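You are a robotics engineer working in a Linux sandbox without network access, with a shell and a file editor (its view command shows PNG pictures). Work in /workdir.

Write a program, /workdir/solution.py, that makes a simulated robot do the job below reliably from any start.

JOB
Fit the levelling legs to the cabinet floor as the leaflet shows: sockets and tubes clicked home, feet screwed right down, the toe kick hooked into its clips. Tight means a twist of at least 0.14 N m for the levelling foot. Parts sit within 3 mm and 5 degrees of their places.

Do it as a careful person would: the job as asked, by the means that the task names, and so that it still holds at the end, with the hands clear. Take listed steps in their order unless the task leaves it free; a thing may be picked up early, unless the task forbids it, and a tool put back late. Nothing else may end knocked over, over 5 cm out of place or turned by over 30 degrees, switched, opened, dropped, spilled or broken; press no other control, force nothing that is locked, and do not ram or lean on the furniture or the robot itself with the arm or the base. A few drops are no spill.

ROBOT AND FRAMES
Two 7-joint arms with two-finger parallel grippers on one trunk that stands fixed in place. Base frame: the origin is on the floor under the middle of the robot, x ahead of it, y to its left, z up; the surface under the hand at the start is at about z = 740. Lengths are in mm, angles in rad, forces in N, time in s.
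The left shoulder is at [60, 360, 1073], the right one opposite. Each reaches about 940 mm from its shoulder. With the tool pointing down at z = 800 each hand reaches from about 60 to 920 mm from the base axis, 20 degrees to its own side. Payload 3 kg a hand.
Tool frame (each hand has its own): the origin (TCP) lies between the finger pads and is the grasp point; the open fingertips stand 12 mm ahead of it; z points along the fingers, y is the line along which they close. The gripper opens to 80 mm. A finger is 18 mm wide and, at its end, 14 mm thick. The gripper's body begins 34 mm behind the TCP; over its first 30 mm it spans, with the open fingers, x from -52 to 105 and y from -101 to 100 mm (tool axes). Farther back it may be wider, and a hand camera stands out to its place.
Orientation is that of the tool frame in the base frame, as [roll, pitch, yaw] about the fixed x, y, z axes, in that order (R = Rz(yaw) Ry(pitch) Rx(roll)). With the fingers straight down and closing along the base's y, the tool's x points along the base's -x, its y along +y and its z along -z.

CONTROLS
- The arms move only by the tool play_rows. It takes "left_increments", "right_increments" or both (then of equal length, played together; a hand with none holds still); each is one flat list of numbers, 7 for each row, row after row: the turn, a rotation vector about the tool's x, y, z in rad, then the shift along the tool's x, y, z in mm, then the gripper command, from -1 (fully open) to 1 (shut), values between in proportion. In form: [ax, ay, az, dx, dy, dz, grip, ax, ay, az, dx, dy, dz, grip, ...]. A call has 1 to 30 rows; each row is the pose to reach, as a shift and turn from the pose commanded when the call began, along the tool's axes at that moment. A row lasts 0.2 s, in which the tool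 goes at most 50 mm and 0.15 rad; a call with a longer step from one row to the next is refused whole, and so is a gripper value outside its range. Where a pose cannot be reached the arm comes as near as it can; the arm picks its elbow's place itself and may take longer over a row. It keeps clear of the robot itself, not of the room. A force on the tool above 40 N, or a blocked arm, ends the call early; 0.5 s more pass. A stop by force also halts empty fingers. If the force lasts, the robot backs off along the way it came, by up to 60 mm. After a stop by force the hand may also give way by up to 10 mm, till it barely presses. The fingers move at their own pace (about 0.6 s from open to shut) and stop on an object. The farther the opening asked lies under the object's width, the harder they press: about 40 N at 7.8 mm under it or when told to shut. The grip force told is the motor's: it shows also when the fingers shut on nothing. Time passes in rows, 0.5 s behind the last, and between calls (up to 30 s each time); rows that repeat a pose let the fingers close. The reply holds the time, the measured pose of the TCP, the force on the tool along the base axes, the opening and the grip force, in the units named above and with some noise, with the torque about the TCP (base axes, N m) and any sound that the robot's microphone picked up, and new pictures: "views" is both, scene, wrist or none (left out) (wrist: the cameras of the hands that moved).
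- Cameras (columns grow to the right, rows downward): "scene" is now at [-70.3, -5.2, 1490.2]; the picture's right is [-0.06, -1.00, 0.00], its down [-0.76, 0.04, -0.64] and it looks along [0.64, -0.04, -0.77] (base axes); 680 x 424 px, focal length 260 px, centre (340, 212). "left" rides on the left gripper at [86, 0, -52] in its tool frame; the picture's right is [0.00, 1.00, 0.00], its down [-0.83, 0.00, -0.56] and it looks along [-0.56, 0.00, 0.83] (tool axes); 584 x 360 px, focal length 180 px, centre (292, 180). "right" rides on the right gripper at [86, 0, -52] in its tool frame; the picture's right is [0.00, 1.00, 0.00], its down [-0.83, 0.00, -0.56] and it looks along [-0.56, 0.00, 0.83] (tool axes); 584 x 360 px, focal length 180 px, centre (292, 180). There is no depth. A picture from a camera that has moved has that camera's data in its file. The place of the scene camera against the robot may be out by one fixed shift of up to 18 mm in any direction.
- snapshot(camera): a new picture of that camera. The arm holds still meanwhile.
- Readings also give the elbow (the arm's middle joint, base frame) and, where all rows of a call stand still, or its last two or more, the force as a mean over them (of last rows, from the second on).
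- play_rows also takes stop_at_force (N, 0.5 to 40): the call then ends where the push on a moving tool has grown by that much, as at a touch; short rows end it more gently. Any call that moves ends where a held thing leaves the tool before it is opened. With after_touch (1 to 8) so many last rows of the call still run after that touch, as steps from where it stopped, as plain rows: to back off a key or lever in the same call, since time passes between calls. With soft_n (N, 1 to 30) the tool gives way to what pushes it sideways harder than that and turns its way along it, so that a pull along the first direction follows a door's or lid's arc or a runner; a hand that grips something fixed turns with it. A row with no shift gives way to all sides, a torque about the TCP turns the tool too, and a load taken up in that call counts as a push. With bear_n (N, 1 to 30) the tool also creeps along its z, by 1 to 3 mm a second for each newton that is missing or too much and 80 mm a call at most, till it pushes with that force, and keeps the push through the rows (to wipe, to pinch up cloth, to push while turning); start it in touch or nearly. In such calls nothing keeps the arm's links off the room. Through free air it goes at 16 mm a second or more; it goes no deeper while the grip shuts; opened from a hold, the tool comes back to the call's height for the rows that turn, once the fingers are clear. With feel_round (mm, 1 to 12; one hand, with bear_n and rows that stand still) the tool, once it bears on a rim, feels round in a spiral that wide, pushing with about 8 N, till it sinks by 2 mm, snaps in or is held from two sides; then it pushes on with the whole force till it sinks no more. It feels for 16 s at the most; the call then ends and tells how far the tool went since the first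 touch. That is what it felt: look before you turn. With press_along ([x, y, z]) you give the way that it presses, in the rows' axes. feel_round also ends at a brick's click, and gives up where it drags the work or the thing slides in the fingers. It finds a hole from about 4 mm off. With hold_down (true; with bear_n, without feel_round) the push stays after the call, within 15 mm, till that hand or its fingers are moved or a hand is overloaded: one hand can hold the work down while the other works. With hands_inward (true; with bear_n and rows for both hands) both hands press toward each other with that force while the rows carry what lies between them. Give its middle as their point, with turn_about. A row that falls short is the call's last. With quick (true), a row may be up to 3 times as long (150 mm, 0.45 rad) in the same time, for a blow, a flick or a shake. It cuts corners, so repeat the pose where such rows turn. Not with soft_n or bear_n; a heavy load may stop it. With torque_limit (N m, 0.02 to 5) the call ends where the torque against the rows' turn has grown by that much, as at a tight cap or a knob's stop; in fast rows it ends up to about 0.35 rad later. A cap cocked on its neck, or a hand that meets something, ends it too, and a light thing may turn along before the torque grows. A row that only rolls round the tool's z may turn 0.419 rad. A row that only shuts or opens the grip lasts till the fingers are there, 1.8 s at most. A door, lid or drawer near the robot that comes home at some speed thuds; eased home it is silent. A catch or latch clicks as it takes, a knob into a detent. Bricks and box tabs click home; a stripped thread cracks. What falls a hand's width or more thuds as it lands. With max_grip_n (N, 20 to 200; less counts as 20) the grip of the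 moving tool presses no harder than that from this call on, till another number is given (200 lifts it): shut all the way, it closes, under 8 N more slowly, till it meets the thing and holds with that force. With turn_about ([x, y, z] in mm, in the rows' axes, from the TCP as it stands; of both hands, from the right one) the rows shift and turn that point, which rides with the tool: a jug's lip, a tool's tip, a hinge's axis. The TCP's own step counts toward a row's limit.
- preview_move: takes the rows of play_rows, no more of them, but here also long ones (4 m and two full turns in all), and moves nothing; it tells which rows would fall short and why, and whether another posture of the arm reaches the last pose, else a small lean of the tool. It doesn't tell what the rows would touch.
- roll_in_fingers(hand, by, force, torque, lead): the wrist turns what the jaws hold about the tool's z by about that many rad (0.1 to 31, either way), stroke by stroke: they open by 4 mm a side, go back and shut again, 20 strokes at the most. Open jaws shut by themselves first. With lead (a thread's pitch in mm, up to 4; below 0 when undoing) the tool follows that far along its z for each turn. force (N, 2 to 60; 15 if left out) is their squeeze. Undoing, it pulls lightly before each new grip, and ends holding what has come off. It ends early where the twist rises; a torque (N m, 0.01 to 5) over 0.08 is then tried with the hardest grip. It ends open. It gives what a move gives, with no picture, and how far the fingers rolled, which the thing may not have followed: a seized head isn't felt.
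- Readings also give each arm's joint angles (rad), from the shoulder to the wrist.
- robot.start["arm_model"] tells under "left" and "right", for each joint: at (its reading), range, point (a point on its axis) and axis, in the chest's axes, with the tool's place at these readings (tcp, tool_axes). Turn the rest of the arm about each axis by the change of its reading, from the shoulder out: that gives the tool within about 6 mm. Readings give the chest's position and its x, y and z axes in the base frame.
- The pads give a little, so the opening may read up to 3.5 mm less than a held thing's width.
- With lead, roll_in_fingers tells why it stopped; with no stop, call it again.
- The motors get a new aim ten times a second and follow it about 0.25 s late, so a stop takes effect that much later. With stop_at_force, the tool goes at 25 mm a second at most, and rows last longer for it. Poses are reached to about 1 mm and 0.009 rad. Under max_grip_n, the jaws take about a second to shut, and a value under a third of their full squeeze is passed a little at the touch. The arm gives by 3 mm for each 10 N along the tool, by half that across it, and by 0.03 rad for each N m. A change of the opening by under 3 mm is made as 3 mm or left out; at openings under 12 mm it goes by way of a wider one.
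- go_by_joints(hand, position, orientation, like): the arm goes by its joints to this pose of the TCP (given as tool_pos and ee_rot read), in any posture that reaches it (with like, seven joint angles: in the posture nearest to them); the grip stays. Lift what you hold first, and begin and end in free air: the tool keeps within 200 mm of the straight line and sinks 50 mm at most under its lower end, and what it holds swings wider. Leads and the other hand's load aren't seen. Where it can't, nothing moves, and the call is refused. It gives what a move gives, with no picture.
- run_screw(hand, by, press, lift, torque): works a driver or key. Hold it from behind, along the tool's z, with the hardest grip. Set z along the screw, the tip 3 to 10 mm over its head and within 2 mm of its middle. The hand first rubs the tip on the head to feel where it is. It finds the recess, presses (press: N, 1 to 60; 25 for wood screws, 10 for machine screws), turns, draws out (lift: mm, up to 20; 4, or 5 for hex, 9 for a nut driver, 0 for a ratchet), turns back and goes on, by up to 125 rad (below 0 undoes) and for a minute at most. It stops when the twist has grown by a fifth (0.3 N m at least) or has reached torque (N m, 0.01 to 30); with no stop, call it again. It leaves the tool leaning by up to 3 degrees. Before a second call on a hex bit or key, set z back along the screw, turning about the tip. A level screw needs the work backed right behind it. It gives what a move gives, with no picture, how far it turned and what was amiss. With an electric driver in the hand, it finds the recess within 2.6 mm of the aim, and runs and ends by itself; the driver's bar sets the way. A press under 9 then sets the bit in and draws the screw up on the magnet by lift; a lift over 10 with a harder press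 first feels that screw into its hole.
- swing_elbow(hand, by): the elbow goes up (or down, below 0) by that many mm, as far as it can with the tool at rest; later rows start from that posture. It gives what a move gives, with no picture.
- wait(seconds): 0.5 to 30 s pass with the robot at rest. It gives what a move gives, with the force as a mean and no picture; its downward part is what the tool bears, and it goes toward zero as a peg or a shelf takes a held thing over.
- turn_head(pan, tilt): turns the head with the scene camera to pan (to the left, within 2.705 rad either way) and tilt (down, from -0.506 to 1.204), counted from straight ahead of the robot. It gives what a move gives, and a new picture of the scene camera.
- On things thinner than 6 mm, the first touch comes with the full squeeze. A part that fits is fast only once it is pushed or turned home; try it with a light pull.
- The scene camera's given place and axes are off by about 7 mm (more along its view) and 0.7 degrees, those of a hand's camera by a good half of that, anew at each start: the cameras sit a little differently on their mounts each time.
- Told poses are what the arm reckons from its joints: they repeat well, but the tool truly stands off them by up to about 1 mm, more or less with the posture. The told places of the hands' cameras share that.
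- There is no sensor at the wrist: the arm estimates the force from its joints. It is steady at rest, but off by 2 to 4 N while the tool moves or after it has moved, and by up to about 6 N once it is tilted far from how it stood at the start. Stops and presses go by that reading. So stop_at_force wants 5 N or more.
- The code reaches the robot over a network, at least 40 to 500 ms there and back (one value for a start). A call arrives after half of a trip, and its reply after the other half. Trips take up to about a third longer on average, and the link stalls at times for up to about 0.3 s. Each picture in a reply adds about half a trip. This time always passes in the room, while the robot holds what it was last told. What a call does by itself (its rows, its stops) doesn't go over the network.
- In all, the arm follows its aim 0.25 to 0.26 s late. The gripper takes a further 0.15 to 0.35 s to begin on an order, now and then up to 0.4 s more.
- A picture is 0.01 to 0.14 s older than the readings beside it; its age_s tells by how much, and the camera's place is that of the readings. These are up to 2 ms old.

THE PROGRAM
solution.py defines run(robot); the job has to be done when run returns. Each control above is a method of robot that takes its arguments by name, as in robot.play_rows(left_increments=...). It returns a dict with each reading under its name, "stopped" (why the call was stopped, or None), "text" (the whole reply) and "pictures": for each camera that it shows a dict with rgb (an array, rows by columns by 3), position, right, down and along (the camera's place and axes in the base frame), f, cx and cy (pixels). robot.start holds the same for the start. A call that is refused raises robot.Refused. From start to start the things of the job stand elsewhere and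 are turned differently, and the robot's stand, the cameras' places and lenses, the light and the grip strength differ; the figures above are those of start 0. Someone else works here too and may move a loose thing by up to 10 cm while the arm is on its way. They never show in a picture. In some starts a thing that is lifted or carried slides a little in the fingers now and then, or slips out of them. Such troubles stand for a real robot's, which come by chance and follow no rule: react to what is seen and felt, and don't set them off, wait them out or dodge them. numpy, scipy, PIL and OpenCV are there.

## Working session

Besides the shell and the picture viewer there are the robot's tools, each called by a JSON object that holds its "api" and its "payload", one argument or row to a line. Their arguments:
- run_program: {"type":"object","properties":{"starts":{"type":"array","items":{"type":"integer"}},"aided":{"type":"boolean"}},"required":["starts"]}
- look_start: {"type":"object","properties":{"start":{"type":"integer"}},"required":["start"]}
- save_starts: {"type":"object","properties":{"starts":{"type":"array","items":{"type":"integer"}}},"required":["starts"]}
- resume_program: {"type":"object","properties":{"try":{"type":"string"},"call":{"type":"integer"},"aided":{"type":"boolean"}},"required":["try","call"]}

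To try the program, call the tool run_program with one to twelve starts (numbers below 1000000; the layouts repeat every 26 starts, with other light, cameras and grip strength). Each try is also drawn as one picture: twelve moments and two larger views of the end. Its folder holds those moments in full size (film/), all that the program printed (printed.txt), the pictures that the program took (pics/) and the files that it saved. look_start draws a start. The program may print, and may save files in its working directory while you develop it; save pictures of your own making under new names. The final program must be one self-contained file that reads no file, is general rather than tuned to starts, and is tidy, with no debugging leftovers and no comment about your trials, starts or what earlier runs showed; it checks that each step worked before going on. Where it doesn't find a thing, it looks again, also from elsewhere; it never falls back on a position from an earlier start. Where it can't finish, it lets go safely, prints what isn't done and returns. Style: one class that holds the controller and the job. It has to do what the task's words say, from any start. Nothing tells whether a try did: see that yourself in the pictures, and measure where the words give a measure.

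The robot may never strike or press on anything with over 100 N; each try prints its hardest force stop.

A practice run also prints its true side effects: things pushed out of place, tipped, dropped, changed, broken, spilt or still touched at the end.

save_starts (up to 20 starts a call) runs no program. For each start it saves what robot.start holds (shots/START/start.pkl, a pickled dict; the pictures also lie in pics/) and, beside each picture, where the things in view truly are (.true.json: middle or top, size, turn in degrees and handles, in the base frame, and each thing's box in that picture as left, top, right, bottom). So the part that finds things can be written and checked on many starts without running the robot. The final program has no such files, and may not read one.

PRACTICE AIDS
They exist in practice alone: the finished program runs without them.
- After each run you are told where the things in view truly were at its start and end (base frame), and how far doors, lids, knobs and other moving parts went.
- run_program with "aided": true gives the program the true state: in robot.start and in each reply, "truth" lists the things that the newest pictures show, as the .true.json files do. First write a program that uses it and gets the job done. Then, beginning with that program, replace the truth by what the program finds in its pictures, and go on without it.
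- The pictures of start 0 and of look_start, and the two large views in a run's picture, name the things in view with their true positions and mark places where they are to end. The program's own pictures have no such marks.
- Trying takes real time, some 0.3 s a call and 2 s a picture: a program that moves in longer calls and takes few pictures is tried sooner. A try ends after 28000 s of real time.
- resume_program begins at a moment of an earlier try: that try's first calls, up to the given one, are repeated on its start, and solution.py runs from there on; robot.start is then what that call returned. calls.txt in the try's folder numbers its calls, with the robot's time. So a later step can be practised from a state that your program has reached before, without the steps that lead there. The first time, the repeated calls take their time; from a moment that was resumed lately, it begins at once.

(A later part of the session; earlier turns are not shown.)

```bash
cd /workdir && cat src/b_vision.py
```

```text
# ---------------------------------------------------------------------------- pictures

def project(view, points):
    seen = (points - view.place) @ view.axes
    return seen[..., :2] / np.maximum(seen[..., 2:], 1.0) * view.f + view.centre


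def sample(image, pixels):
    """Bilinear samples of an image at an array of pixel positions; zero outside it."""
    flat = pixels.reshape(-1, 2).astype(np.float32)
    padded = np.concatenate([flat, np.zeros((-len(flat) % 512 or 512, 2), np.float32)])
    values = cv2.remap(image, padded.reshape(-1, 512, 2), None, cv2.INTER_LINEAR)
    return values.reshape((-1,) + image.shape[2:])[:len(flat)].reshape(pixels.shape[:-1] + image.shape[2:])


def ramp(values, zero, one):
    return np.clip((values - zero) / (one - zero), 0, 1)


def cover(view, blocks, grow=0):
    """The pixels that convex blocks cover, as a picture of ones and zeros."""
    mask = np.zeros(view.rgb.shape[:2], np.uint8)
    for block in blocks:
        hull = cv2.convexHull(np.round(project(view, block) * 8).astype(np.int32))
        cv2.fillConvexPoly(mask, hull, 1, shift=3)
    return cv2.dilate(mask, np.ones((2 * grow + 1,) * 2)).astype(np.float32)


def placed_pieces(kind, placed):
    return [apply(placed, piece) for piece in pieces(kind)]


def screened(view, things):
    """The view with whatever some things cover taken as unseen."""
    covered = cover(view, [piece for thing in things for piece in placed_pieces(thing.kind, thing.pose)], 3)
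    return Record(**{**vars(view), 'visible': view.visible * (1 - covered)})


def tones_of(rgb, neutral):
    """How much each pixel looks like each material; neutral marks the grey panel."""
    red, green, blue = cv2.GaussianBlur(rgb, (0, 0), 0.7).transpose(2, 0, 1)
    light, warmth = (red + green + blue) / 3, (red - blue) / (red + blue + 0.05)
    plain = ramp(warmth, 0.22, 0.10)
    bluish = np.where(neutral, ramp(cv2.GaussianBlur(warmth, (0, 0), 1.0), -0.003, -0.022), ramp(warmth, 0.13, 0.02))
    return {'plain': plain * ramp(light, 0.15, 0.35),
            'black': plain * ramp(light, 0.68, 0.42),
            'grey': bluish * ramp(light, 0.25, 0.5),
            'orange': ramp((red - green) / (red + green + 0.1), 0.17, 0.29),
            'wood': (1 - plain) * ramp(blue, 0.3, 0.7),
            'white': plain * ramp(light, 0.9, 1.4)}


def outline(view, kind, placed, spacing=2.0):
    """Points on the outline of a thing as the view sees it, and their outward normals in the picture."""
    hulls = []
    for points in placed_pieces(kind, placed):
        pixels = project(view, points)
        order = cv2.convexHull(pixels.astype(np.float32), returnPoints=False)[:, 0]
        sides = np.roll(pixels[order], -1, 0) - pixels[order]
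        hulls.append((points[order], pixels[order], sides, unit(sides[:, ::-1] * [1, -1])))
    found = []
    for hull in hulls:
        points, _, sides, normals = hull
        lengths = np.linalg.norm(sides, axis=1) + 1e-9
        ends = np.cumsum(lengths)
        along = np.arange(0, ends[-1], max(spacing, ends[-1] / 400))
        k = np.searchsorted(ends, along)
        spots = points[k] + (np.roll(points, -1, 0) - points)[k] * (1 - (ends[k] - along) / lengths[k])[:, None]
        free = (spots - view.place) @ view.axes[:, 2] > 20
        for other in hulls:
            if other is not hull:
                free &= (project(view, spots) @ other[3].T - (other[1] * other[3]).sum(1)).max(1) > 0
        found.append(np.hstack([spots, normals[k]])[free])
    found = np.vstack(found)
    return found[:, :3], found[:, 3:]


def edges(view, image, pixels, normals, reach):
    """How far out along each normal the image falls most, and where that is a clear, visible edge."""
    offsets = np.arange(-reach - 2, reach + 2.1, 0.25)
    line = pixels[:, None] + normals[:, None] * offsets[:, None]
    profile, colours, at = sample(image, line), sample(view.rgb, line), offsets[2:-2]
    fall = profile[:, :-4] - profile[:, 4:]
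    peak = (fall * (1 - 0.4 * (at / reach) ** 2))[:, 6:-6].argmax(1) + 6
    near = abs(at - at[peak][:, None]) < 1.6
    change = np.linalg.norm(colours[:, :-4] - colours[:, 4:], axis=2) * near
    weight = np.clip(change - 0.6 * change.max(1, keepdims=True), 0, None) + 1e-9 * near
    clear = (fall[np.arange(len(peak)), peak] > 0.12) & ((sample(view.visible, line) > 0.99) | ~np.pad(near, ((0, 0), (2, 2)))).all(1)
    return (weight * at).sum(1) / weight.sum(1), clear


def fit_outline(views, kind, placed, slack, reaches=(5, 3, 2, 2)):
    """The pose whose outline lies on the edges in the views, and the share of the outline that does.

    Slack is how far the pose is expected to be out, along and about its own axes.
    """
    start, share = placed, 0.0
    stiffness = np.diag(1 / np.asarray(slack, float) ** 2)
    for reach in reaches:
        rows, misses, seen = [np.zeros((0, 6))], [np.zeros(0)], 0
        for view in views:
            points, normals = outline(view, kind, placed)
            pixels = project(view, points)
            shown = sample(view.visible, pixels) > 0.99
            if shown.sum() < 8:
                continue
            points, normals, pixels = points[shown], normals[shown], pixels[shown]
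            depth = (points - view.place) @ view.axes[:, 2:]
            zoom = np.clip(200 / np.median(depth), 1, 2.2)
            offset, clear = edges(view, view.tones[SHAPES[kind].tone], pixels, normals, reach * zoom)
            pull = np.column_stack([normals * view.f, -((pixels - view.centre) * normals).sum(1)]) / depth / zoom
            pull = pull @ view.axes.T @ placed[:3, :3]
            rows.append(np.hstack([pull, np.cross(apply(np.linalg.inv(placed), points), pull)])[clear])
            misses.append(offset[clear] / zoom)
            seen += len(points)
        rows, misses = np.vstack(rows), np.concatenate(misses)
        moved = np.linalg.inv(start) @ placed
        moved, step = np.concatenate([moved[:3, 3], rotvec(moved[:3, :3])]), np.zeros(6)
        for scale in (reach, 0.4 * reach, 0.25 * reach):
            weight = 1 / (1 + ((misses - rows @ step) / scale) ** 2) ** 2
            step = np.linalg.solve(rows.T * weight @ rows + stiffness, rows.T @ (weight * misses) - stiffness @ moved)
        placed = placed @ pose(step[:3], turn(step[3:], 1))
        share = (abs(misses - rows @ step) < 0.9).sum() / max(seen, 20)
    return placed, share


def best_shift(views, kind, placed, shifts, width):
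    """The shifted pose with the most contrast across its outline, and that contrast."""
    total, count = np.zeros(len(shifts)), 0
    for view in views:
        points, normals = outline(view, kind, placed, 4.0)
        pixels = project(view, points + shifts[:, None])
        across = normals * width * view.f / np.linalg.norm(points - view.place, axis=1, keepdims=True)
        inner, outer = (sample(view.tones[SHAPES[kind].tone], pixels + side * across) for side in (-1, 1))
        shown = sample(view.visible, pixels - across) * sample(view.visible, pixels + across)
        total += ((inner - outer) * shown).sum(1)
        count += shown.sum(1)
    contrast = total / (count + 0.2 * np.max(count) + 10)
    return shifted(placed, shifts[contrast.argmax()]), contrast.max()


def aim_view(view, mount):
    """Set the view's true place and axes from the told ones and the error of the camera's mount."""
    view.place = view.told[:3, 3] + view.told[:3, :3] @ mount[:3]
    view.axes = view.told[:3, :3] @ turn(mount[3:], 1)


def panel_marks(panel):
    """Points on the rims of the holes and the panel's edges, and neighbours along and outward."""
    rim, run = circle(1, 0, 20), np.linspace(-0.95, 0.95, 25)[:, None]
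    points, outward = [hole + HOLE_RADIUS * rim for hole in HOLES], [-rim] * 4
    for side in circle(1, 0, 4):
        points.append((side + run * np.cross(UP, side)) * [*PANEL_HALF, 0])
        outward.append(np.tile(side, (len(run), 1)))
    points, outward = np.vstack(points), np.vstack(outward)
    return [apply(panel, points + 0.1 * step) for step in (0, np.cross(UP, outward), outward)]


def fit_panel(views, panel, mount, mount_slack, reaches):
    """The panel's pose and the camera's mount that agree best with the views, and the share of edges that fit."""
    def level(values):
        return pose(values[:3], turn(UP, values[3]))

    def misses(values, found):
        points = panel_marks(level(values))[0]
        parts = [(values - start) / slack]
        for view, (pixels, normals, clear) in zip(views, found):
            aim_view(view, values[4:])
            parts.append(((project(view, points[clear]) - pixels[clear]) * normals[clear]).sum(1))
        return np.concatenate(parts)

    start = np.concatenate([panel[:3, 3], [heading(panel[:3, 0])], mount])
    slack = np.concatenate([[30, 30, 3 if mount_slack > 0.5 else 0.02, 0.3], mount_slack * np.repeat([8, 0.01], 3)])
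    values = start
    for reach in reaches:
        found = []
        for view in views:
            aim_view(view, values[4:])
            pixels, along, outward = (project(view, points) for points in panel_marks(level(values)))
            normals = unit((along - pixels)[:, ::-1] * [1, -1])
            normals *= np.sign(((outward - pixels) * normals).sum(1, keepdims=True))
            offset, clear = edges(view, view.rgb[..., 2].copy(), pixels, normals, reach)
            found.append((pixels + normals * offset[:, None], normals, clear))
        result = least_squares(misses, values, args=(found,), loss='cauchy', f_scale=0.15 * reach, x_scale=slack)
        values = result.x
    return level(values), values[4:], np.mean(abs(misses(values, found)) < 0.7)


def best_views(views, place, count):
    """The views that show the most of the space round a place, from nearest and most nearly above."""
    def worth(view):
        shown = sample(view.visible, project(view, place + np.vstack([circle(30, 0, 12), circle(12, 0, 6)]))).mean()
        ray = view.place - place
        return (shown - 0.4) * unit(ray)[2] / max(np.linalg.norm(ray), 200)

    return [view for view in sorted(views, key=worth, reverse=True)[:count] if worth(view) > 0]


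def blobs(views, tone, low, high):
    """Places between two corners of the bench where all views agree that there is a material."""
    xs, ys = np.arange(low[0], high[0], 4.0), np.arange(low[1], high[1], 4.0)
    evidence = np.zeros((len(xs), len(ys)), np.float32)
    for level in (BENCH_Z + 15, BENCH_Z + 33, BENCH_Z + 50):
        marks = sum(sample(np.dstack([view.tones[tone] * view.visible, view.visible]),
                           project(view, grid(xs, ys, [level]))) for view in views)
        share = (marks[:, 0] / (marks[:, 1] + 0.2)).reshape(evidence.shape)
        evidence = np.maximum(evidence, cv2.GaussianBlur(share, (0, 0), 1.6))
    found = []
    while evidence.max() > 0.5 and len(found) < 24:
        i, k = np.unravel_index(evidence.argmax(), evidence.shape)
        found.append(np.array([xs[i], ys[k], BENCH_Z]))
        cv2.circle(evidence, (int(k), int(i)), 9, 0, -1)
    return found


def filled(views, kind, placed, taken=()):
    """How much of a part's picture has its material and is not explained by the parts taken."""
    good = area = 0.0
    for view in views:
        mask = cover(view, placed_pieces(kind, placed)) * view.visible
        others = cover(view, [piece for part in taken for piece in placed_pieces(part.kind, part.pose)])
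        good += (mask * (1 - others) * view.tones[SHAPES[kind].tone]).sum()
        area += mask.sum()
    return good / (area + 1)


def guesses_at(views, kind, place):
    """The best fits of a kind of part, lying in any way near a place."""
    shifts = grid(np.arange(-20, 21, 5), np.arange(-20, 21, 5), [1, 8, 20])
    rough = []
    for rest in SHAPES[kind].rests:
        if kind == 'tube' and rest == 180:
            continue
        span = np.pi if kind == 'tube' else 2 * np.pi
        yaws = [0] if rest % 180 == 0 and kind != 'clip' else np.arange(0, span - 0.01, np.pi / 6)
        rough += [best_shift(views[:3], kind, resting(kind, rest, yaw, place), shifts, 4) for yaw in yaws]
    rough = sorted(rough, key=lambda entry: -entry[1])[:3]
    slack = [20, 20, 20] + ([0.02, 0.02, 0.5] if kind == 'clip' else [0.5, 0.5, 0.001])
    fits = [fit_outline(views, kind, placed, slack, (6, 5, 4, 3, 2, 2)) for placed, contrast in rough if contrast > 0.25]
    return [Record(kind=kind, pose=placed, score=share * filled(views, kind, placed), views=views)
            for placed, share in fits]


def open_end(views, tube):
    """Above zero where the views show the tube's bore at its top, below where at its bottom."""
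    vote = 0.0
    for view, end in product(views, (1, -1)):
        rim = project(view, apply(tube, circle(12, 36 * end, 24)))
        facing = unit(view.place - apply(tube, 36 * end * UP)) @ tube[:3, 2] * end
        if facing > 0.25 and sample(view.visible, rim).min() > 0.99:
            core = project(view, apply(tube, np.vstack([circle(radius, 36 * end, 12) for radius in (2, 4, 6)])))
            depth = (np.median(sample(view.rgb, rim)) + 0.01) / (np.percentile(sample(view.rgb, core), 30) + 0.01)
            size = min(cv2.minAreaRect(rim.astype(np.float32))[1])
            vote += end * ramp(size, 7, 12) * np.clip(2 * np.log(depth / 2.6), -1, 1.5)
    return vote
```

```bash
cd /workdir && cat src/c_motion.py
```

```text
class LegFitter:
    """The controller and the job."""

    def __init__(self, robot):
        self.robot = robot
        self.state = robot.start
        self.arms = robot.start['arm_model']
        self.chest = pose(robot.start['chest position'], np.array(robot.start['chest axes']).T)
        self.offset = {hand: np.zeros(3) for hand in HANDS}
        self.mount = {hand: np.zeros(6) for hand in HANDS}
        self.white = {hand: np.full(3, 128.0) for hand in HANDS}
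        self.opening = {hand: 80.0 for hand in HANDS}
        self.aim = {hand: self.measured(hand) for hand in HANDS}
        self.held = {hand: None for hand in HANDS}
        self.parked = set()
        self.panel = self.kick = self.leaflet = None
        self.fixtures, self.loose, self.fitted = [], [], []
        self.failed_grasps = []
        self.surveys = 0

    # ------------------------------------------------------------------------ kinematics

    def measured(self, hand):
        axes = Rotation.from_euler('xyz', self.state[hand + '_ee_rot']).as_matrix()
        return pose(self.state[hand + '_tool_pos'] + self.offset[hand], axes)

    def joints(self, hand):
        return np.array(self.state[hand + '_joint angles'], float)

    def forward(self, hand, angles):
        """Tool poses, joint places and joint axes for rows of joint angles."""
        arm = self.arms[hand]
        axes = np.tile(self.chest[:3, :3], (len(angles), 1, 1))
        origin = np.tile(self.chest[:3, 3] + self.offset[hand], (len(angles), 1))
        places, lines = [], []
        for i in range(7):
            point, line = np.array(arm['point'][i]), unit(arm['axis'][i])
            cross = np.cross(np.eye(3), line)
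            change = (angles[:, i] - arm['at'][i])[:, None, None]
            places.append(axes @ point + origin)
            lines.append(axes @ line)
            axes = axes @ (np.eye(3) + np.sin(change) * cross + (1 - np.cos(change)) * (cross @ cross))
            origin = places[-1] - axes @ point
        tools = np.tile(np.eye(4), (len(angles), 1, 1))
        tools[:, :3, :3] = axes @ np.array(arm['tool_axes']).T
        tools[:, :3, 3] = axes @ np.array(arm['tcp']) + origin
        return tools, np.stack(places, 1), np.stack(lines, 1)

    @staticmethod
    def errors(tools, goals):
        spin = rotvec(goals[:, :3, :3] @ tools[:, :3, :3].transpose(0, 2, 1))
        return np.hstack([(goals[:, :3, 3] - tools[:, :3, 3]) / 300, spin])

    def inverse(self, hand, goals, seeds=None):
        """Joint angles for the poses, and the strain of each posture (infinite out of reach).

        Without seeds the posture is an easy one with the elbow up; with seeds it is the
        nearest to them, as the arm itself would take it.
        """
        low, high = np.array(self.arms[hand]['range']).T
        low[3] = 0.52
        angles = self.easy_postures(hand, goals) if seeds is None else seeds.copy()
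        for i in range(36 if seeds is None else 14):
            tools, places, lines = self.forward(hand, angles)
            levers = np.cross(lines, tools[:, None, :3, 3] - places) / 300
            jacobian = np.concatenate([levers, lines], 2).transpose(0, 2, 1)
            drift = np.zeros_like(angles)
            if seeds is None and i < 28:
                drift = np.clip(low + 0.55 - angles, 0, None) - np.clip(angles - high + 0.55, 0, None)
                drift[:, 3] = 0
                drift = 0.5 * drift - 0.08 * angles * [0, 0, 1, 0, 0.5, 0, 0]
            wanted = self.errors(tools, goals)[..., None] - jacobian @ drift[..., None]
            normal = jacobian @ jacobian.transpose(0, 2, 1) + 4e-4 * np.eye(6)
            step = (jacobian.transpose(0, 2, 1) @ np.linalg.solve(normal, wanted))[..., 0] + drift
            step *= np.minimum(1, 0.4 / (abs(step).max(1, keepdims=True) + 1e-9))
            angles = np.clip(angles + step, low + 0.03, high - 0.03)
        tools, places, _ = self.forward(hand, angles)
        missed = np.linalg.norm(self.errors(tools, goals), axis=1) > 0.003
        room = np.minimum(angles - low, high - angles)
        strain = (np.clip(0.5 - room, 0, None) ** 2).sum(1) * 12 + 0.25 * angles[:, 2] ** 2 + 0.1 * angles[:, 4] ** 2
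        odd = (abs(angles[:, [0, 2]]).max(1) > 1.7) | (angles[:, 1] < -0.7)
        cramped = self.clearance(places[:, 5:], self.fixtures, 85) < 85
        return angles, np.where(missed | odd | cramped, np.inf, strain)

    def easy_postures(self, hand, goals):
        """Elbow-up postures that face the poses, with the last joint turned to suit them."""
        arm = self.arms[hand]
        reach = goals[:, :3, 3] - 200 * goals[:, :3, 2] - apply(self.chest, arm['point'][0])
        angles = np.tile([0.0, 0.45, 0.0, 1.95, 0.0, 0.75, 0.0], (len(goals), 1))
        angles[:, 0] = np.arctan2(reach[:, 1], reach[:, 0]) * np.sign(arm['axis'][0][2])
        tools, _, lines = self.forward(hand, angles)
        left = tools[:, :3, :3].transpose(0, 2, 1) @ goals[:, :3, :3]
        twist = np.arctan2(left[:, 1, 0] - left[:, 0, 1], left[:, 0, 0] + left[:, 1, 1])
        twist *= np.sign((lines[:, 6] * tools[:, :3, 2]).sum(1))
        middle = np.mean(arm['range'][6])
        angles[:, 6] = np.clip((twist - middle + np.pi) % (2 * np.pi) - np.pi + middle, *arm['range'][6])
        return angles

    # ------------------------------------------------------------------------ room

    def things(self, *without):
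        return [thing for thing in self.fixtures + self.loose + self.fitted
                if all(thing is not other for other in without)]

    @staticmethod
    def clearance(clouds, things, most=25.0):
        """For each cloud of points its distance from the things and the bench, up to a limit."""
        low, high = clouds.min(1), clouds.max(1)
        gaps = np.minimum(2.5 * (low[:, 2] - BENCH_Z), most)
        for thing in things:
            box = apply(thing.pose, np.vstack([corners(solid) for solid in bulk(thing.kind)]))
            first, last = box.min(0) - most, box.max(0) + most
            near = np.flatnonzero((high > first).all(1) & (low < last).all(1) & (gaps > 0))
            cloud, point = np.nonzero(((clouds[near] > first) & (clouds[near] < last)).all(2))
            points = apply(np.linalg.inv(thing.pose), clouds[near[cloud], point])
            np.minimum.at(gaps, near[cloud], distance(bulk(thing.kind), points))
        return gaps

    def load_points(self, hand):
        """Points over the hand and what it holds, in the tool's frame."""
        load = self.held[hand]
        if load is None:
            return hand_points(self.opening[hand])
        outer = [piece if len(piece) > 8 else skin(piece, 20) for piece in pieces(load.part.kind)]
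        return np.vstack([hand_points(load.width), apply(load.within, np.vstack(outer))])

    @staticmethod
    def raised(tools, points):
        """The tool poses lifted till the points pass over everything on the bench."""
        lowest = carried(tools, points)[..., 2].min(1)
        return shifted(tools, np.outer(np.clip(CLEAR_Z - lowest, 0, None), UP))

    # ------------------------------------------------------------------------ moving

    def play(self, hand, steps, **options):
        """Play rows: poses relative to the commanded one, in the tool's axes."""
        grip = 1 - self.opening[hand] / 40
        rows = [float(x) for step in steps for x in (*rotvec(step[:3, :3]), *step[:3, 3], grip)]
        self.state = self.robot.play_rows(**{hand + '_increments': rows}, views='none', **options)
        free = not self.state['stopped'] and 'bear_n' not in options
        self.aim[hand] = self.aim[hand] @ steps[-1] if free else self.measured(hand)
        return not self.state['stopped']

    def glide(self, hand, goal, stride=20.0, **options):
        """Go straight to a pose; false if the move was stopped."""
        way = np.linalg.inv(self.aim[hand]) @ goal
        spin = rotvec(way[:3, :3])
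        count = int(np.clip(max(np.linalg.norm(way[:3, 3]) / stride, np.linalg.norm(spin) / 0.1) + 1, 1, 30))
        shares = np.arange(1, count + 1) / count
        return self.play(hand, [pose(way[:3, 3] * s, turn(spin, s)) for s in shares], **options)

    def settle(self, hand):
        """Let the arm come to rest in free air, and count further rows from where it then is."""
        self.state = self.robot.wait(seconds=0.5)
        self.aim[hand] = self.measured(hand)

    def reach(self, hand, goal):
        """Go to a pose in free air and take out what error remains; false if it is not reached."""
        for _ in range(3):
            if not self.glide(hand, goal):
                return False
            self.settle(hand)
            if apart(self.aim[hand], goal)[0] < 0.5:
                break
        return apart(self.aim[hand], goal)[0] < 2.5

    def set_opening(self, hand, width):
        self.opening[hand] = float(min(width, 80))
        self.play(hand, [np.eye(4)] * 5)

    def swing(self, hand, angles):
        """Go by the joints to a posture; false if that is refused or stopped."""
        goal = self.forward(hand, angles[None])[0][0]
        euler = Rotation.from_matrix(goal[:3, :3]).as_euler('xyz')
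        try:
            self.state = self.robot.go_by_joints(hand=hand, position=(goal[:3, 3] - self.offset[hand]).tolist(),
                                                 orientation=euler.tolist(), like=angles.tolist())
        except self.robot.Refused:
            return False
        self.aim[hand] = self.measured(hand) if self.state['stopped'] else goal
        return not self.state['stopped']

    def route(self, hand, start, goal, depth=3):
        """Postures that lead clear of everything from one posture to another, or none."""
        postures = np.linspace(start, goal, 17)
        tools, joints, _ = self.forward(hand, postures)
        places = tools[:, :3, 3]
        gaps = self.clearance(carried(tools, self.load_points(hand)), self.things())
        gaps = np.minimum(gaps, self.clearance(joints[:, 5:], self.fixtures, 100) - 75)
        stray = np.linalg.norm(places - np.linspace(places[0], places[-1], 17), axis=1).max()
        sinks = min(places[0, 2], places[-1, 2]) - places[:, 2].min()
        if stray < 110 and sinks < 30 and gaps.min() >= min(20, gaps[0] - 2, gaps[-1] - 2):
            return [goal]
        for detour in ([0, 0, 25], [-70, 0, 60], [-150, 0, 100]) if depth else ():
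            middle = pose((places[0] + places[-1]) / 2 + detour, tools[8, :3, :3])
            angles, strain = self.inverse(hand, middle[None], postures[8:9])
            first = np.isfinite(strain[0]) and self.route(hand, start, angles[0], depth - 1)
            second = first and self.route(hand, angles[0], goal, depth - 1)
            if second:
                return first + second
        return None

    def travel(self, hand, angles):
        """Carry the hand over the bench to a posture, with the other arm out of the way."""
        if hand in self.parked:
            self.park(OTHER[hand])
        self.parked.discard(hand)
        return self.follow(hand, angles)

    def follow(self, hand, angles):
        postures = self.route(hand, self.joints(hand), angles)
        return bool(postures) and all(self.swing(hand, posture) for posture in postures)

    def rise(self, hand):
        """Lift the hand straight up till it and its load pass over everything on the bench."""
        goal = self.raised(self.aim[hand][None], self.load_points(hand))[0]
        return apart(goal, self.aim[hand])[0] < 3 or self.glide(hand, goal, 25)

    def park(self, hand):
        if hand not in self.parked:
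            self.rise(hand)
            place = apply(self.chest, self.arms[hand]['point'][0]) * [1, 1, 0] + [270, 260 * SIDE[hand], 1010]
            angles = self.inverse(hand, pose(place, tool_axes(0.4 * SIDE[hand]))[None])[0][0]
            if self.follow(hand, angles):
                self.parked.add(hand)
```

```bash
cd /workdir && cat src/d_see.py
```

```text
    # ------------------------------------------------------------------------ looking

    def look(self, hand):
        self.settle(hand)
        return self.view_of(hand, self.robot.snapshot(camera=hand)['pictures'][hand])

    def view_of(self, hand, picture):
        axes = Rotation.from_matrix(np.column_stack([picture[key] for key in ('right', 'down', 'along')]))
        view = Record(hand=hand, told=pose(picture['position'] + self.offset[hand], axes.as_matrix()),
                      f=picture['f'], centre=np.array([picture['cx'], picture['cy']]) - 0.5,
                      tool=self.measured(hand), width=self.state[hand + '_width'], raw=picture['rgb'])
        return self.develop(view)

    def develop(self, view):
        """Give a view the camera's true geometry, the panel as its white, and a mask of the hand."""
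        aim_view(view, self.mount[view.hand])
        view.rgb = cv2.GaussianBlur((view.raw / self.white[view.hand]).astype(np.float32), (0, 0), 0.6)
        own = [apply(view.tool, block) for block in finger_blocks(view.width) + BODY_BLOCKS[:1]]
        view.visible = 1 - cover(view, own, 3)
        view.tones = tones_of(view.rgb, cover(view, placed_pieces('panel', self.panel.pose) if self.panel else [], 2))
        return view

    def unhidden(self, view):
        """The view without what the tall boards hide."""
        return screened(view, [thing for thing in self.fixtures if thing.kind in ('kick', 'leaflet')])

    def look_from(self, hand, tools, costs=0.0):
        """A view from the easiest of some tool poses that is high, clear and in reach, or none."""
        points = self.load_points(hand)
        tools = self.raised(np.array(tools), points)
        angles, strain = self.inverse(hand, tools)
        strain = strain + costs + np.where(self.clearance(carried(tools, points), self.things()) < 24, np.inf, 0)
        for k in np.argsort(strain)[:3]:
            if np.isfinite(strain[k]) and self.travel(hand, angles[k]):
                return self.look(hand)
        return None

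    def look_over(self, hand, target, yaw=0.0, pitch=-0.3, away=255):
        """A view of a target, from as nearly the given side as the arm allows."""
        changes = grid([0, -0.4, 0.4], [0, 0.2, 0.4, 0.6])
        tools = [looking_at(target, away, yaw + change[0], pitch + change[1]) for change in changes]
        return self.look_from(hand, tools, 10 * abs(changes).sum(1))

    def find_panel(self, hand):
        """Where the panel roughly lies, looking from several places if need be."""
        for x, y in ((600, 40), (650, 200), (560, -120), (720, 0)):
            view = self.look_over(hand, np.array([x, y * SIDE[hand], BENCH_Z]), pitch=-0.2, away=330)
            if view:
                middle, shifts = np.array([635, 0, BENCH_Z + PANEL_THICKNESS]), grid(range(-200, 201, 8), range(-360, 361, 8), [0])
                placed, contrast = max((best_shift([view], 'panel', pose(middle, turn(UP, yaw)), shifts, 6)
                                        for yaw in (-0.1, 0, 0.1)), key=lambda entry: entry[1])
                if contrast > 0.25:
                    yield placed, view

    def calibrate(self, hand):
        """Learn the hand's camera and the arm's offset from the panel; gives the views taken."""
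        side = SIDE[hand]
        for placed, first in self.find_panel(hand):
            views = [self.look_over(hand, apply(placed, [0, 25 * side, 0]), yaw * side, pitch, away) for yaw, pitch, away
                     in ((0, -0.1, 250), (-1.4, -0.35, 225), (-1.4, 0.05, 250), (1.1, -0.35, 215), (1.1, 0, 250))]
            views = [first] + [view for view in views if view]
            inner = apply(placed, grid(range(-80, 81, 20), range(-70, 71, 20), [0]))
            self.white[hand] = np.median(np.vstack([sample(view.raw, project(view, inner)) for view in views]), 0)
            views = [self.develop(view) for view in views]
            placed, mount, share = fit_panel(views[1:], placed, np.zeros(6), 1, (10, 6, 3, 2))
            if share < 0.6 or len(views) < 4:
                continue
            self.mount[hand] = mount
            if self.panel is None:
                self.panel = Record(kind='panel', pose=placed)
                self.fixtures += [self.panel, Record(kind='jig', pose=placed)]
            views += self.sweep(hand)
            placed, self.mount[hand], _ = fit_panel(views, placed, mount, 1, (2, 2))
            self.offset[hand] = self.panel.pose[:3, 3] - placed[:3, 3]
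            self.panel.pose = shifted(placed, self.offset[hand])
            self.settle(hand)
            for view in views:
                view.told, view.tool = shifted(view.told, self.offset[hand]), shifted(view.tool, self.offset[hand])
            return views
        raise Unfinished('the floor panel was not found')

    def sweep(self, hand):
        """Views over the hand's side of the bench, from other places each time."""
        side, angle = SIDE[hand], 2.4 * self.surveys
        change = 35 * min(self.surveys, 1) * np.array([np.cos(angle), np.sin(angle), 0])
        columns = [0] * min(self.surveys, 1) + ([200, 450] if hand == 'left' else [190, 370, 540])
        views = []
        for k, y in enumerate(columns):
            for x, pitch in ((-80, -0.35), (170, -0.1))[::(-1) ** k]:
                views.append(self.look_over(hand, apply(self.panel.pose, change + [x, y * side, -8]), 0, pitch, 260))
        return [view for view in views if view]

    def fit_fixture(self, views, kind, guesses, spread, slack):
        """A fixture looked for round some guesses in the panel's frame; none if it does not show."""
        step = max(spread) / 20
        shifts = grid(*[np.arange(-size, size + 1, step) for size in spread], [0])
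        views = best_views(views, apply(self.panel.pose, guesses[0][:3, 3]), 8)
        placed, _ = max((best_shift(views, kind, self.panel.pose @ guess, shifts, step) for guess in guesses),
                        key=lambda entry: entry[1])
        placed, share = fit_outline(views, kind, placed, slack, (max(step, 5), max(step / 2, 4), 4, 3, 2))
        return Record(kind=kind, pose=placed) if share > 0.3 else None

    def find_fixtures(self, views):
        """Add the racks, the leaflet and the toe kick to the model of the bench."""
        for place in ([75, 300, 1], [75, -280, 7]):
            rack = self.fit_fixture(views, 'rack', [pose(place)], (30, 30), [5, 5, 5, 0.001, 0.001, 0.05])
            self.fixtures.append(rack or Record(kind='rack', pose=self.panel.pose @ pose(place)))
        leans = [pose([260, 0, -18], turn(UP, yaw) @ turn([0, 1, 0], -np.pi / 3)) for yaw in np.arange(-0.2, 0.21, 0.05)]
        self.leaflet = self.fit_fixture(views, 'leaflet', leans, (60, 240), [10, 10, 10, 0.03, 0.01, 0.03])
        stands = [pose([0, -420, 33], turn(UP, yaw)) for yaw in (0, -0.08, 0.08)]
        self.kick = self.fit_fixture(views, 'kick', stands, (100, 100), [5, 5, 5, 0.05, 0.05, 0.05])
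        if self.leaflet:
            self.fixtures.append(self.leaflet)
        if self.kick:
            self.fixtures += [self.kick, Record(kind='holder', pose=self.kick.pose)]

    def likelihood(self, part):
        """How well a fitted outline is borne out by the way the part would have to lie."""
        points = np.vstack(placed_pieces(part.kind, part.pose))
        gap = self.clearance(points[None], self.fixtures)[0]
        odd = min(abs(tilt(part.pose) - rest) for rest in SHAPES[part.kind].rests)
        sunk = BENCH_Z - points[:, 2].min()
        return part.score * ramp(gap, 24, 9) * ramp(sunk, 9, 4) * (1 - 0.25 * ramp(odd, 5, 20))

    def find_parts(self, views):
        """All the loose parts that the views show."""
        views = [screened(self.unhidden(view), self.fitted) for view in views]
        middle, guesses, found = self.panel.pose[:2, 3], [], []
        wanted = {kind: count - len(self.legs_with(kind)) for kind, count in NEEDED.items()}
        for tone in {SHAPES[kind].tone for kind in NEEDED if wanted[kind]}:
            for place in blobs(views, tone, middle - [220, 610], middle + [400, 610]):
                for kind in [kind for kind in NEEDED if wanted[kind] and SHAPES[kind].tone == tone]:
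                    guesses += guesses_at(best_views(views, place + 20 * UP, 4), kind, place)
        for guess in sorted(guesses, key=self.likelihood, reverse=True):
            alike = [part for part in found if SHAPES[part.kind].tone == SHAPES[guess.kind].tone]
            room = all(apart(part.pose, guess.pose)[0] > 24 for part in found + self.fitted)
            if (wanted[guess.kind] and room and self.likelihood(guess) > 0.2
                    and filled(guess.views, guess.kind, guess.pose, alike) > 0.4):
                wanted[guess.kind] -= 1
                found.append(guess)
        found = [Record(kind=part.kind, pose=part.pose, vote=0.0, tries=0) for part in found]
        for part in found:
            self.judge_ends(part, views, found)
        return found

    def judge_ends(self, part, views, neighbours):
        """Turn a tube's pose so that its z points to the end which the views show to be open."""
        if part.kind == 'tube':
            for view in views:
                depth = np.linalg.norm(part.pose[:3, 3] - view.place)
                before = [thing for thing in neighbours + self.fitted
                          if thing is not part and np.linalg.norm(thing.pose[:3, 3] - view.place) < depth]
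                part.vote += open_end([screened(view, before)], part.pose)
            if part.vote < 0:
                part.pose, part.vote = part.pose @ pose(axes=turn([0, 1, 0], np.pi)), -part.vote

    def look_into(self, tube):
        """Look at the ends of a tube till it is sure which of them is open."""
        for attempt in range(4):
            if tube.vote >= 1:
                return
            ends = [end for end in (1, -1) if end * tube.pose[2, 2] > -0.5]
            choices = [(end, side, pitch, lead) for end in ends for side in (0, -0.5, 0.5)
                       for pitch in (-0.1, 0.15) for lead in (0, 60)]
            tools, costs = [], []
            for end, side, pitch, lead in choices:
                mouth, yaw = apply(tube.pose, 36 * end * UP), heading(-end * tube.pose[:3, 2]) + side
                tool = looking_at(mouth - lead * turn(UP, yaw)[:, 0], 210, yaw, pitch)
                camera = apply(self.raised(tool[None], hand_points(80.0))[0], CAMERA_AT)
                ray = unit(camera - mouth)
                blocked = self.clearance((mouth + np.outer(np.arange(12, 120, 6), ray))[None], self.things(tube))[0] < 8
                tools.append(tool)
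                costs.append(12 * (1 - end * ray @ tube.pose[:3, 2]) + 10 * blocked + 3 * ((end + attempt) % 4 == 2))
            hand = 'left' if tube.pose[1, 3] > 0 else 'right'
            costs = np.array(costs) + 2 * attempt * np.cos(np.arange(len(costs)) * attempt)
            view = self.look_from(hand, tools, costs) or self.look_from(OTHER[hand], tools, costs)
            if view is None:
                return
            self.confirm(tube, [view])

    def confirm(self, part, views):
        """Refine a loose part's pose from fresh views; false if it is not where it was."""
        views = [screened(self.unhidden(view), self.fitted) for view in views]
        slack = [0.5] * 3 + ([0.005, 0.005, 0.05] if part.kind == 'clip' else [0.02, 0.02, 0.001])
        placed, share = fit_outline(views, part.kind, part.pose, slack, (5, 4, 3, 2, 2))
        if share < 0.4 or filled(views, part.kind, placed) < 0.65:
            return False
        part.pose = placed
        self.judge_ends(part, views, self.loose)
        return True

    def undisturbed(self, view):
        """Whether the loose parts that a view shows well are still where they were."""
        view = screened(self.unhidden(view), self.fitted)
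        for part in self.loose:
            shown = sample(view.visible, project(view, np.vstack(placed_pieces(part.kind, part.pose)))).mean()
            steep = unit(view.place - part.pose[:3, 3])[2] > 0.55
            if shown > 0.8 and steep and filled([view], part.kind, part.pose) < 0.3:
                return False
        return True

    def missing(self):
        return [kind for kind, count in NEEDED.items()
                if sum(part.kind == kind for part in self.loose + self.fitted) < count]

    def survey(self):
        """Find the loose parts anew, and look once more from elsewhere if some do not show."""
        for _ in range(2):
            self.surveys += 1
            hands = sorted(HANDS, key=lambda hand: hand in self.parked)
            self.loose = self.find_parts([view for hand in hands for view in self.sweep(hand)])
            if not self.missing():
                return

    def track_panel(self, view, *others):
        """Follow the panel, which has some play in its jig, and the parts fitted to it."""
        view = screened(view, self.loose + self.fitted + list(others))
        placed = fit_panel([view], self.panel.pose, self.mount[view.hand], 1e-3, (4, 3, 2))[0]
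        if apart(placed, self.panel.pose)[0] < 6:
            for part in self.fitted:
                part.pose = placed @ np.linalg.inv(self.panel.pose) @ part.pose
            self.panel.pose = placed

    def look_in_hand(self, hand):
        """Measure how the part sits in the fingers; gives the view, or none if the part does not show."""
        load, view = self.held[hand], self.look(hand)
        kind, expected = load.part.kind, view.tool @ load.within
        slack = [0.6, 0.1, 0.3, 0.003, 0.03, 0.05 if kind == 'clip' else 0.001]
        starts = [np.eye(4)] + [pose([x, 0, z], turn([0, 1, 0], lean)) for x, z, lean
                                in grid([-6, 0, 6], [-7, 0, 5], [-0.3, 0, 0.3])]
        best = (expected, 0.0)
        for start in starts:
            fit = fit_outline([view], kind, view.tool @ start @ load.within, slack, (7, 5, 3, 2, 2))
            fit = fit_outline([view], kind, fit[0], slack, (2, 2))
            best = max(best, fit, key=lambda entry: entry[1])
            if best[1] > 0.7:
                break
        if best[1] < 0.35 or not self.holding(hand):
            return None
        load.within, load.part.pose = np.linalg.inv(view.tool) @ best[0], best[0]
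        return view
```

```bash
cd /workdir && cat src/e_job.py
```

```text
    # ------------------------------------------------------------------------ planning

    def legs_with(self, kind):
        return [part.leg for part in self.fitted if part.kind == kind]

    def open_legs(self, kind):
        """The legs that are ready for a kind of part and still lack it; clips go on the front ones."""
        ready = {'socket': range(4), 'tube': self.legs_with('socket')}.get(kind, self.legs_with('tube'))
        return [leg for leg in ready if leg not in self.legs_with(kind) and (kind != 'clip' or HOLES[leg, 0] < 0)]

    def seat(self, leg, height, yaw=np.pi):
        return self.panel.pose @ pose(HOLES[leg] + height * UP, turn(UP, yaw))

    def postures(self, hand, tools, points):
        """For tool poses reached from behind and above: the postures on top, and the strain of the way."""
        backs = tools @ pose(-BACK_OFF * UP)
        tops = self.raised(backs, points)
        low, strain = self.inverse(hand, tools)
        middle, more = self.inverse(hand, backs, low)
        angles, most = self.inverse(hand, tops, middle)
        cramped = self.clearance(carried(tops, points), self.fixtures) < 15
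        return angles, np.where(cramped, np.inf, np.maximum(strain, np.maximum(more, most)))

    def best_fit(self, hand, kind, within):
        """The easiest leg and turn at which a hand can fit a part that it holds so, or none."""
        yaws = [np.pi] if kind == 'clip' else np.arange(16) * np.pi / 8
        choices = list(product(self.open_legs(kind), yaws))
        tools = np.array([self.seat(leg, SHAPES[kind].home, yaw) @ np.linalg.inv(within) for leg, yaw in choices])
        points = np.vstack([hand_points(60.0), apply(within, np.vstack(pieces(kind)))])
        tops = self.raised(shifted(tools, (SHAPES[kind].entry - SHAPES[kind].home + LOOK_RISE) * UP), points)
        low, strain = self.inverse(hand, tools)
        angles, more = self.inverse(hand, tops, low)
        strain = np.maximum(strain, more) + 0.5 * (1 + tools[:, 0, 0])
        for k in np.argsort(strain):
            leg, yaw = choices[k]
            others = [thing for thing in self.things() if getattr(thing, 'leg', None) != leg]
            if np.isfinite(strain[k]) and self.clearance(carried(tools[k:k + 1], hand_points(60.0)), others)[0] > 5:
                return Record(cost=strain[k], leg=leg, yaw=yaw, angles=angles[k])
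        return None

    def best_rest(self, hand, part, grip, lying):
        """The easiest free place on the panel where a hand can set a part down, or none."""
        spots = grid(range(-110, 111, 44), range(-110, 111, 55), [0])
        spots = apply(self.panel.pose, spots[np.linalg.norm(spots[:, None] - HOLES, axis=2).min(1) > 55])
        room = self.clearance(spots[:, None] + 20 * UP, [p for p in self.loose + self.fitted if p is not part], 90)
        places = np.array([pose(spot, turn(UP, yaw)) @ lying for spot in spots[room > 45]
                           for yaw in np.arange(12) * np.pi / 6]).reshape(-1, 4, 4)
        tools, points = places @ grip.tool, hand_points(grip.width + 16)
        gaps = np.minimum(*[self.clearance(carried(tools @ pose(-back * UP), points), self.things(part, self.panel))
                            for back in (0, BACK_OFF)])
        places, tools, gaps = places[gaps > 10], tools[gaps > 10], gaps[gaps > 10]
        if not len(places):
            return None
        angles, strain = self.postures(hand, tools, np.vstack([points, apply(np.linalg.inv(grip.tool), np.vstack(pieces(part.kind)))]))
        shoulders = np.array([apply(self.chest, self.arms[arm]['point'][0])[:2] for arm in HANDS])
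        far = np.linalg.norm(places[:, None, :2, 3] - shoulders, axis=2).max(1)
        costs = strain + (25 - gaps) / 8 + ramp(far, 620, 760) ** 2 * 4
        k = costs.argmin()
        return Record(cost=costs[k], pose=places[k], angles=angles[k]) if np.isfinite(costs[k]) else None

    def grasps(self, part):
        """The grasps of a part that the room round it allows."""
        frame = part.pose if part.kind == 'clip' else levelled(part.pose)
        spins = [0] if part.kind == 'clip' else np.arange(24) * np.pi / 12
        frames = [frame @ pose(axes=turn(UP, spin)) for spin in spins]
        found = []
        for width, play in product({grip.width for grip in grips(part.kind)}, (11, 24)):
            choices = [(grip, placed) for grip in grips(part.kind) if grip.width == width for placed in frames]
            tools = np.array([placed @ grip.tool for grip, placed in choices])
            gaps = np.where((tilt(tools) > 114) & (abs(tools[:, 2, 1]) < 0.55), play / 2, 0)
            points = hand_points(width + play)
            for way in (np.eye(4), pose(-18 * UP), pose(-BACK_OFF * UP)):
                live = np.flatnonzero(gaps > 2)
                gaps[live] = np.minimum(gaps[live], self.clearance(carried(tools[live] @ way, points), self.things(part), 12))
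            for back, rise in ((0, 20), (0, 50), (BACK_OFF, 25), (BACK_OFF, 60)):
                live = np.flatnonzero(gaps > 2)
                lifted = shifted(tools[live] @ pose(-back * UP), rise * UP)
                gaps[live] = np.minimum(gaps[live], self.clearance(carried(lifted, points), self.things(part), 12))
            for k in np.flatnonzero(gaps > 2):
                grip, lean = choices[k][0], 180 - tilt(tools[k])
                again = sum(np.linalg.norm(tools[k] - failed, axis=0)[:3].max() < 0.45 and apart(tools[k], failed)[0] < 30
                            for failed in self.failed_grasps)
                cost = grip.cost + ((12 - gaps[k]) / 3.2) ** 2 + (lean / 40) ** 2 + 6 * tools[k, 2, 1] ** 2 + 5 * again
                found.append(Record(part=part, grip=grip, tool=tools[k], opening=width + play, cost=cost + 3 * part.tries))
        return found

    def plan(self, parts):
        """The best next pick among some parts of a kind: to fit one, or to set one down better."""
        kind, plans = parts[0].kind, []
        grasps = [grasp for part in parts for grasp in self.grasps(part)]
        for hand in HANDS:
            fits = {id(grip): self.best_fit(hand, kind, np.linalg.inv(grip.tool)) for grip in grips(kind) if grip.fits}
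            best = {}
            for grasp in grasps:
                fit = fits.get(id(grasp.grip))
                for rest, lying in [(fit.cost, None)] if fit else grasp.grip.rests[:2]:
                    key = (id(grasp.part), lying is None or round(tilt(lying)), *np.round(grasp.tool[:3, 1:3], 2).ravel())
                    if key not in best or grasp.cost + rest < best[key].cost:
                        best[key] = Record(**{**vars(grasp), 'cost': grasp.cost + rest}, hand=hand, lying=lying)
            if best:
                choices = list(best.values())
                angles, strain = self.postures(hand, np.array([plan.tool for plan in choices]), hand_points(80.0))
                for plan, posture, cost in zip(choices, angles, strain):
                    plan.angles, plan.cost = posture, plan.cost + cost
                plans += [plan for plan in choices if np.isfinite(plan.cost)]
        chosen, rests = None, {}
        for plan in sorted(plans, key=lambda plan: plan.cost):
            if chosen and plan.cost > chosen.cost:
                break
            if plan.lying is not None:
                key = (plan.hand, id(plan.lying))
                if key not in rests:
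                    rests[key] = self.best_rest(plan.hand, plan.part, plan.grip, plan.lying)
                plan.rest = rests[key]
                plan.cost += plan.rest.cost if plan.rest else np.inf
            if np.isfinite(plan.cost) and (chosen is None or plan.cost < chosen.cost):
                chosen = plan
        return chosen

    # ------------------------------------------------------------------------ handling

    def holding(self, hand):
        load = self.held[hand]
        return load is not None and -7 < self.state[hand + '_width'] - load.width < 5

    def height(self, hand):
        """How high over the panel the held part is."""
        return (self.measured(hand) @ self.held[hand].within)[2, 3] - self.panel.pose[2, 3]

    def pick(self, plan):
        """Take a part as planned, after checking it from close by; false if it is not in the hand."""
        hand, part, planned = plan.hand, plan.part, plan.part.pose
        within = np.linalg.inv(planned) @ plan.tool
        if not self.travel(hand, plan.angles):
            self.failed_grasps.append(plan.tool)
            return False
        self.set_opening(hand, plan.opening)
        views = [self.look(hand)]
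        if not self.undisturbed(views[0]):
            raise Lost
        arrived = self.glide(hand, plan.tool @ pose(-BACK_OFF * UP))
        views.append(self.look(hand))
        if not self.confirm(part, views) or not self.undisturbed(views[1]):
            raise Lost
        tool = part.pose @ within
        gap = self.clearance(apply(tool, hand_points(plan.opening))[None], self.things(part))[0]
        moved, turned = apart(planned, part.pose)
        if moved > 6 or turned > 10 or gap < 1.5 or not arrived or not self.reach(hand, tool @ pose(-22 * UP)):
            self.failed_grasps += [plan.tool] * int(moved < 2)
            self.withdraw(hand, 0)
            return False
        if not self.glide(hand, tool, 6, stop_at_force=9):
            self.failed_grasps.append(plan.tool)
            self.withdraw(hand)
            raise Lost
        self.set_opening(hand, 0)
        self.loose.remove(part)
        self.held[hand] = Record(part=part, width=plan.grip.width, within=np.linalg.inv(plan.grip.tool))
        if not self.holding(hand):
            self.failed_grasps.append(plan.tool)
            self.let_go(hand)
            raise Lost
        self.glide(hand, shifted(self.aim[hand], 25 * UP), 8)
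        self.rise(hand)
        return True

    def withdraw(self, hand, back=BACK_OFF):
        """Draw the open hand back along its fingers, then up."""
        self.glide(hand, self.aim[hand] @ pose(-back * UP), 12)
        self.settle(hand)
        self.rise(hand)

    def unload(self, hand):
        """Ease off a push till the hand barely presses."""
        for _ in range(4):
            self.settle(hand)
            force = self.state[hand + '_ft_force'][2]
            if force < 4:
                return
            self.glide(hand, shifted(self.aim[hand], 0.33 * (force - 1) * UP), 4)

    def let_go(self, hand):
        width, self.held[hand] = self.held[hand].width, None
        self.set_opening(hand, width + 16)
        self.withdraw(hand)

    def carry(self, hand, angles):
        """Carry the held part to a posture and see how it sits in the fingers there."""
        arrived = self.holding(hand) and self.travel(hand, angles)
        view = self.holding(hand) and self.look_in_hand(hand)
        if not self.holding(hand):
            raise Lost
        return view if arrived else None

    def set_down(self, hand, rest):
        """Stand the held part on the panel."""
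        load = self.held[hand]
        self.carry(hand, rest.angles)
        goal = rest.pose @ np.linalg.inv(load.within)
        self.reach(hand, shifted(goal, 9 * UP))
        self.glide(hand, shifted(goal, -4 * UP), 2, stop_at_force=6)
        if not self.holding(hand):
            raise Lost
        self.unload(hand)
        load.part.pose = rest.pose
        self.loose.append(load.part)
        self.let_go(hand)

    def put_aside(self, hand):
        """Set the held part down in the best rest that its place in the fingers allows."""
        load = self.held[hand]
        self.rise(hand)
        tool = np.linalg.inv(load.within)
        grip = min(grips(load.part.kind), key=lambda grip: np.linalg.norm((grip.tool - tool) * [40, 40, 40, 1]))
        for _, lying in grip.rests:
            rest = self.best_rest(hand, load.part, Record(tool=tool, width=load.width), lying)
            if rest:
                return self.set_down(hand, rest)
        raise Unfinished(f'there is no room to set down a {load.part.kind}')

    def bear(self, hand, force, rows, **options):
        """Push down with a force; true if something was heard to snap home."""
        down = (self.aim[hand][:3, :3].T @ -UP).tolist()
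        self.play(hand, [np.eye(4)] * rows, bear_n=force, press_along=down, **options)
        return any(sound in self.state['text'] for sound in ('snap', 'click'))

    def slide_in(self, hand, fit):
        """Bring the held part over its leg and slide it into its seat lightly; false if it will not go."""
        load = self.held[hand]
        shape = SHAPES[load.part.kind]
        view = self.carry(hand, fit.angles)
        if view is None or tilt(load.part.pose) > 20:
            return False
        self.track_panel(view, load.part)
        tool = np.linalg.inv(load.within)
        if not self.reach(hand, self.seat(fit.leg, shape.entry + 5, fit.yaw) @ tool):
            return False
        snapped = self.bear(hand, 8, 6)
        if self.height(hand) > shape.entry - 6:
            snapped |= self.bear(hand, 10, 8, feel_round=4)
        for _ in range(3):
            before = self.height(hand)
            if shape.rest + 2.5 < before < shape.entry - 4:
                snapped |= self.bear(hand, 8, 10)
            if before - self.height(hand) < 1:
                break
        load.snapped = snapped
        return self.holding(hand) and self.height(hand) < shape.rest + 4

    def fit(self, hand):
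        """Fit the held part to a leg, or else set it down for another try."""
        load = self.held[hand]
        kind = load.part.kind
        for _ in range(3):
            fit = self.best_fit(hand, kind, load.within)
            if fit is None:
                break
            if self.slide_in(hand, fit):
                finish = {'clip': self.leave_clip, 'foot': self.screw_down}.get(kind, self.click_home)
                if not finish(hand, fit):
                    raise Lost
                self.fitted.append(Record(kind=kind, leg=fit.leg, pose=self.seat(fit.leg, SHAPES[kind].home)))
                return
            self.unload(hand)
            self.rise(hand)
        self.put_aside(hand)

    def click_home(self, hand, fit):
        load = self.held[hand]
        snapped = load.snapped
        for _ in range(3):
            snapped = snapped or self.bear(hand, 30, 10)
        self.unload(hand)
        self.let_go(hand)
        return snapped

    def leave_clip(self, hand, fit):
        self.unload(hand)
        self.let_go(hand)
        return True

    def screw_down(self, hand, fit):
        """Turn the foot in from the middle of its tube till it is tight."""
        self.unload(hand)
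        width, self.held[hand] = self.held[hand].width, None
        self.set_opening(hand, width + 14)
        self.settle(hand)
        axes = tool_axes(heading(-self.aim[hand][:3, 0]))
        self.reach(hand, pose(self.seat(fit.leg, SHAPES['foot'].rest + 13)[:3, 3], axes))
        rolled, tight = 0.0, False
        while rolled < 45 and not tight:
            self.state = self.robot.roll_in_fingers(hand=hand, by=22, lead=2.5, torque=TIGHT)
            rolled += max(self.state['fingers rolled'], 1)
            tight = 'torque' in (self.state['stopped'] or '')
        self.opening[hand] = 80.0
        self.settle(hand)
        self.withdraw(hand)
        return tight

    # ------------------------------------------------------------------------ the job

    def fit_all(self, kind):
        """Fit every part of a kind, finding the parts anew whenever one is not where it was."""
        for _ in range(8 * NEEDED[kind]):
            if not self.open_legs(kind):
                break
            parts = [part for part in self.loose if part.kind == kind]
            for part in parts if kind == 'tube' else ():
                self.look_into(part)
            plan = self.plan(parts) if parts else None
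            try:
                if plan is None:
                    raise Lost
                plan.part.tries += 1
                if self.pick(plan):
                    plan.part.tries -= 1
                    if plan.lying is None:
                        self.fit(plan.hand)
                    else:
                        self.set_down(plan.hand, plan.rest)
            except Lost:
                self.recover()
        if len(self.legs_with(kind)) < NEEDED[kind]:
            raise Unfinished(f'only {len(self.legs_with(kind))} of {NEEDED[kind]} of the {kind} parts are fitted')

    def recover(self):
        for hand in HANDS:
            if hand not in self.parked:
                self.held[hand] = None
                self.settle(hand)
                self.rise(hand)
                self.set_opening(hand, 80)
        if self.surveys > MOST_SURVEYS:
            raise Unfinished('parts keep going missing')
        self.survey()

    def survey_bench(self):
        for hand in HANDS:
            self.park(hand)
        views = [view for hand in HANDS[::-1] for view in self.calibrate(hand)]
        views = [self.develop(view) for view in views]
        self.find_fixtures(views)
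        self.loose = self.find_parts(views)
        if self.missing():
            self.survey()

    def work(self):
        try:
            self.survey_bench()
            for kind in NEEDED:
                self.fit_all(kind)
        except Unfinished as reason:
            print('Not done:', reason)
        for hand in HANDS:
            self.park(hand)


def run(robot):
    LegFitter(robot).work()
```

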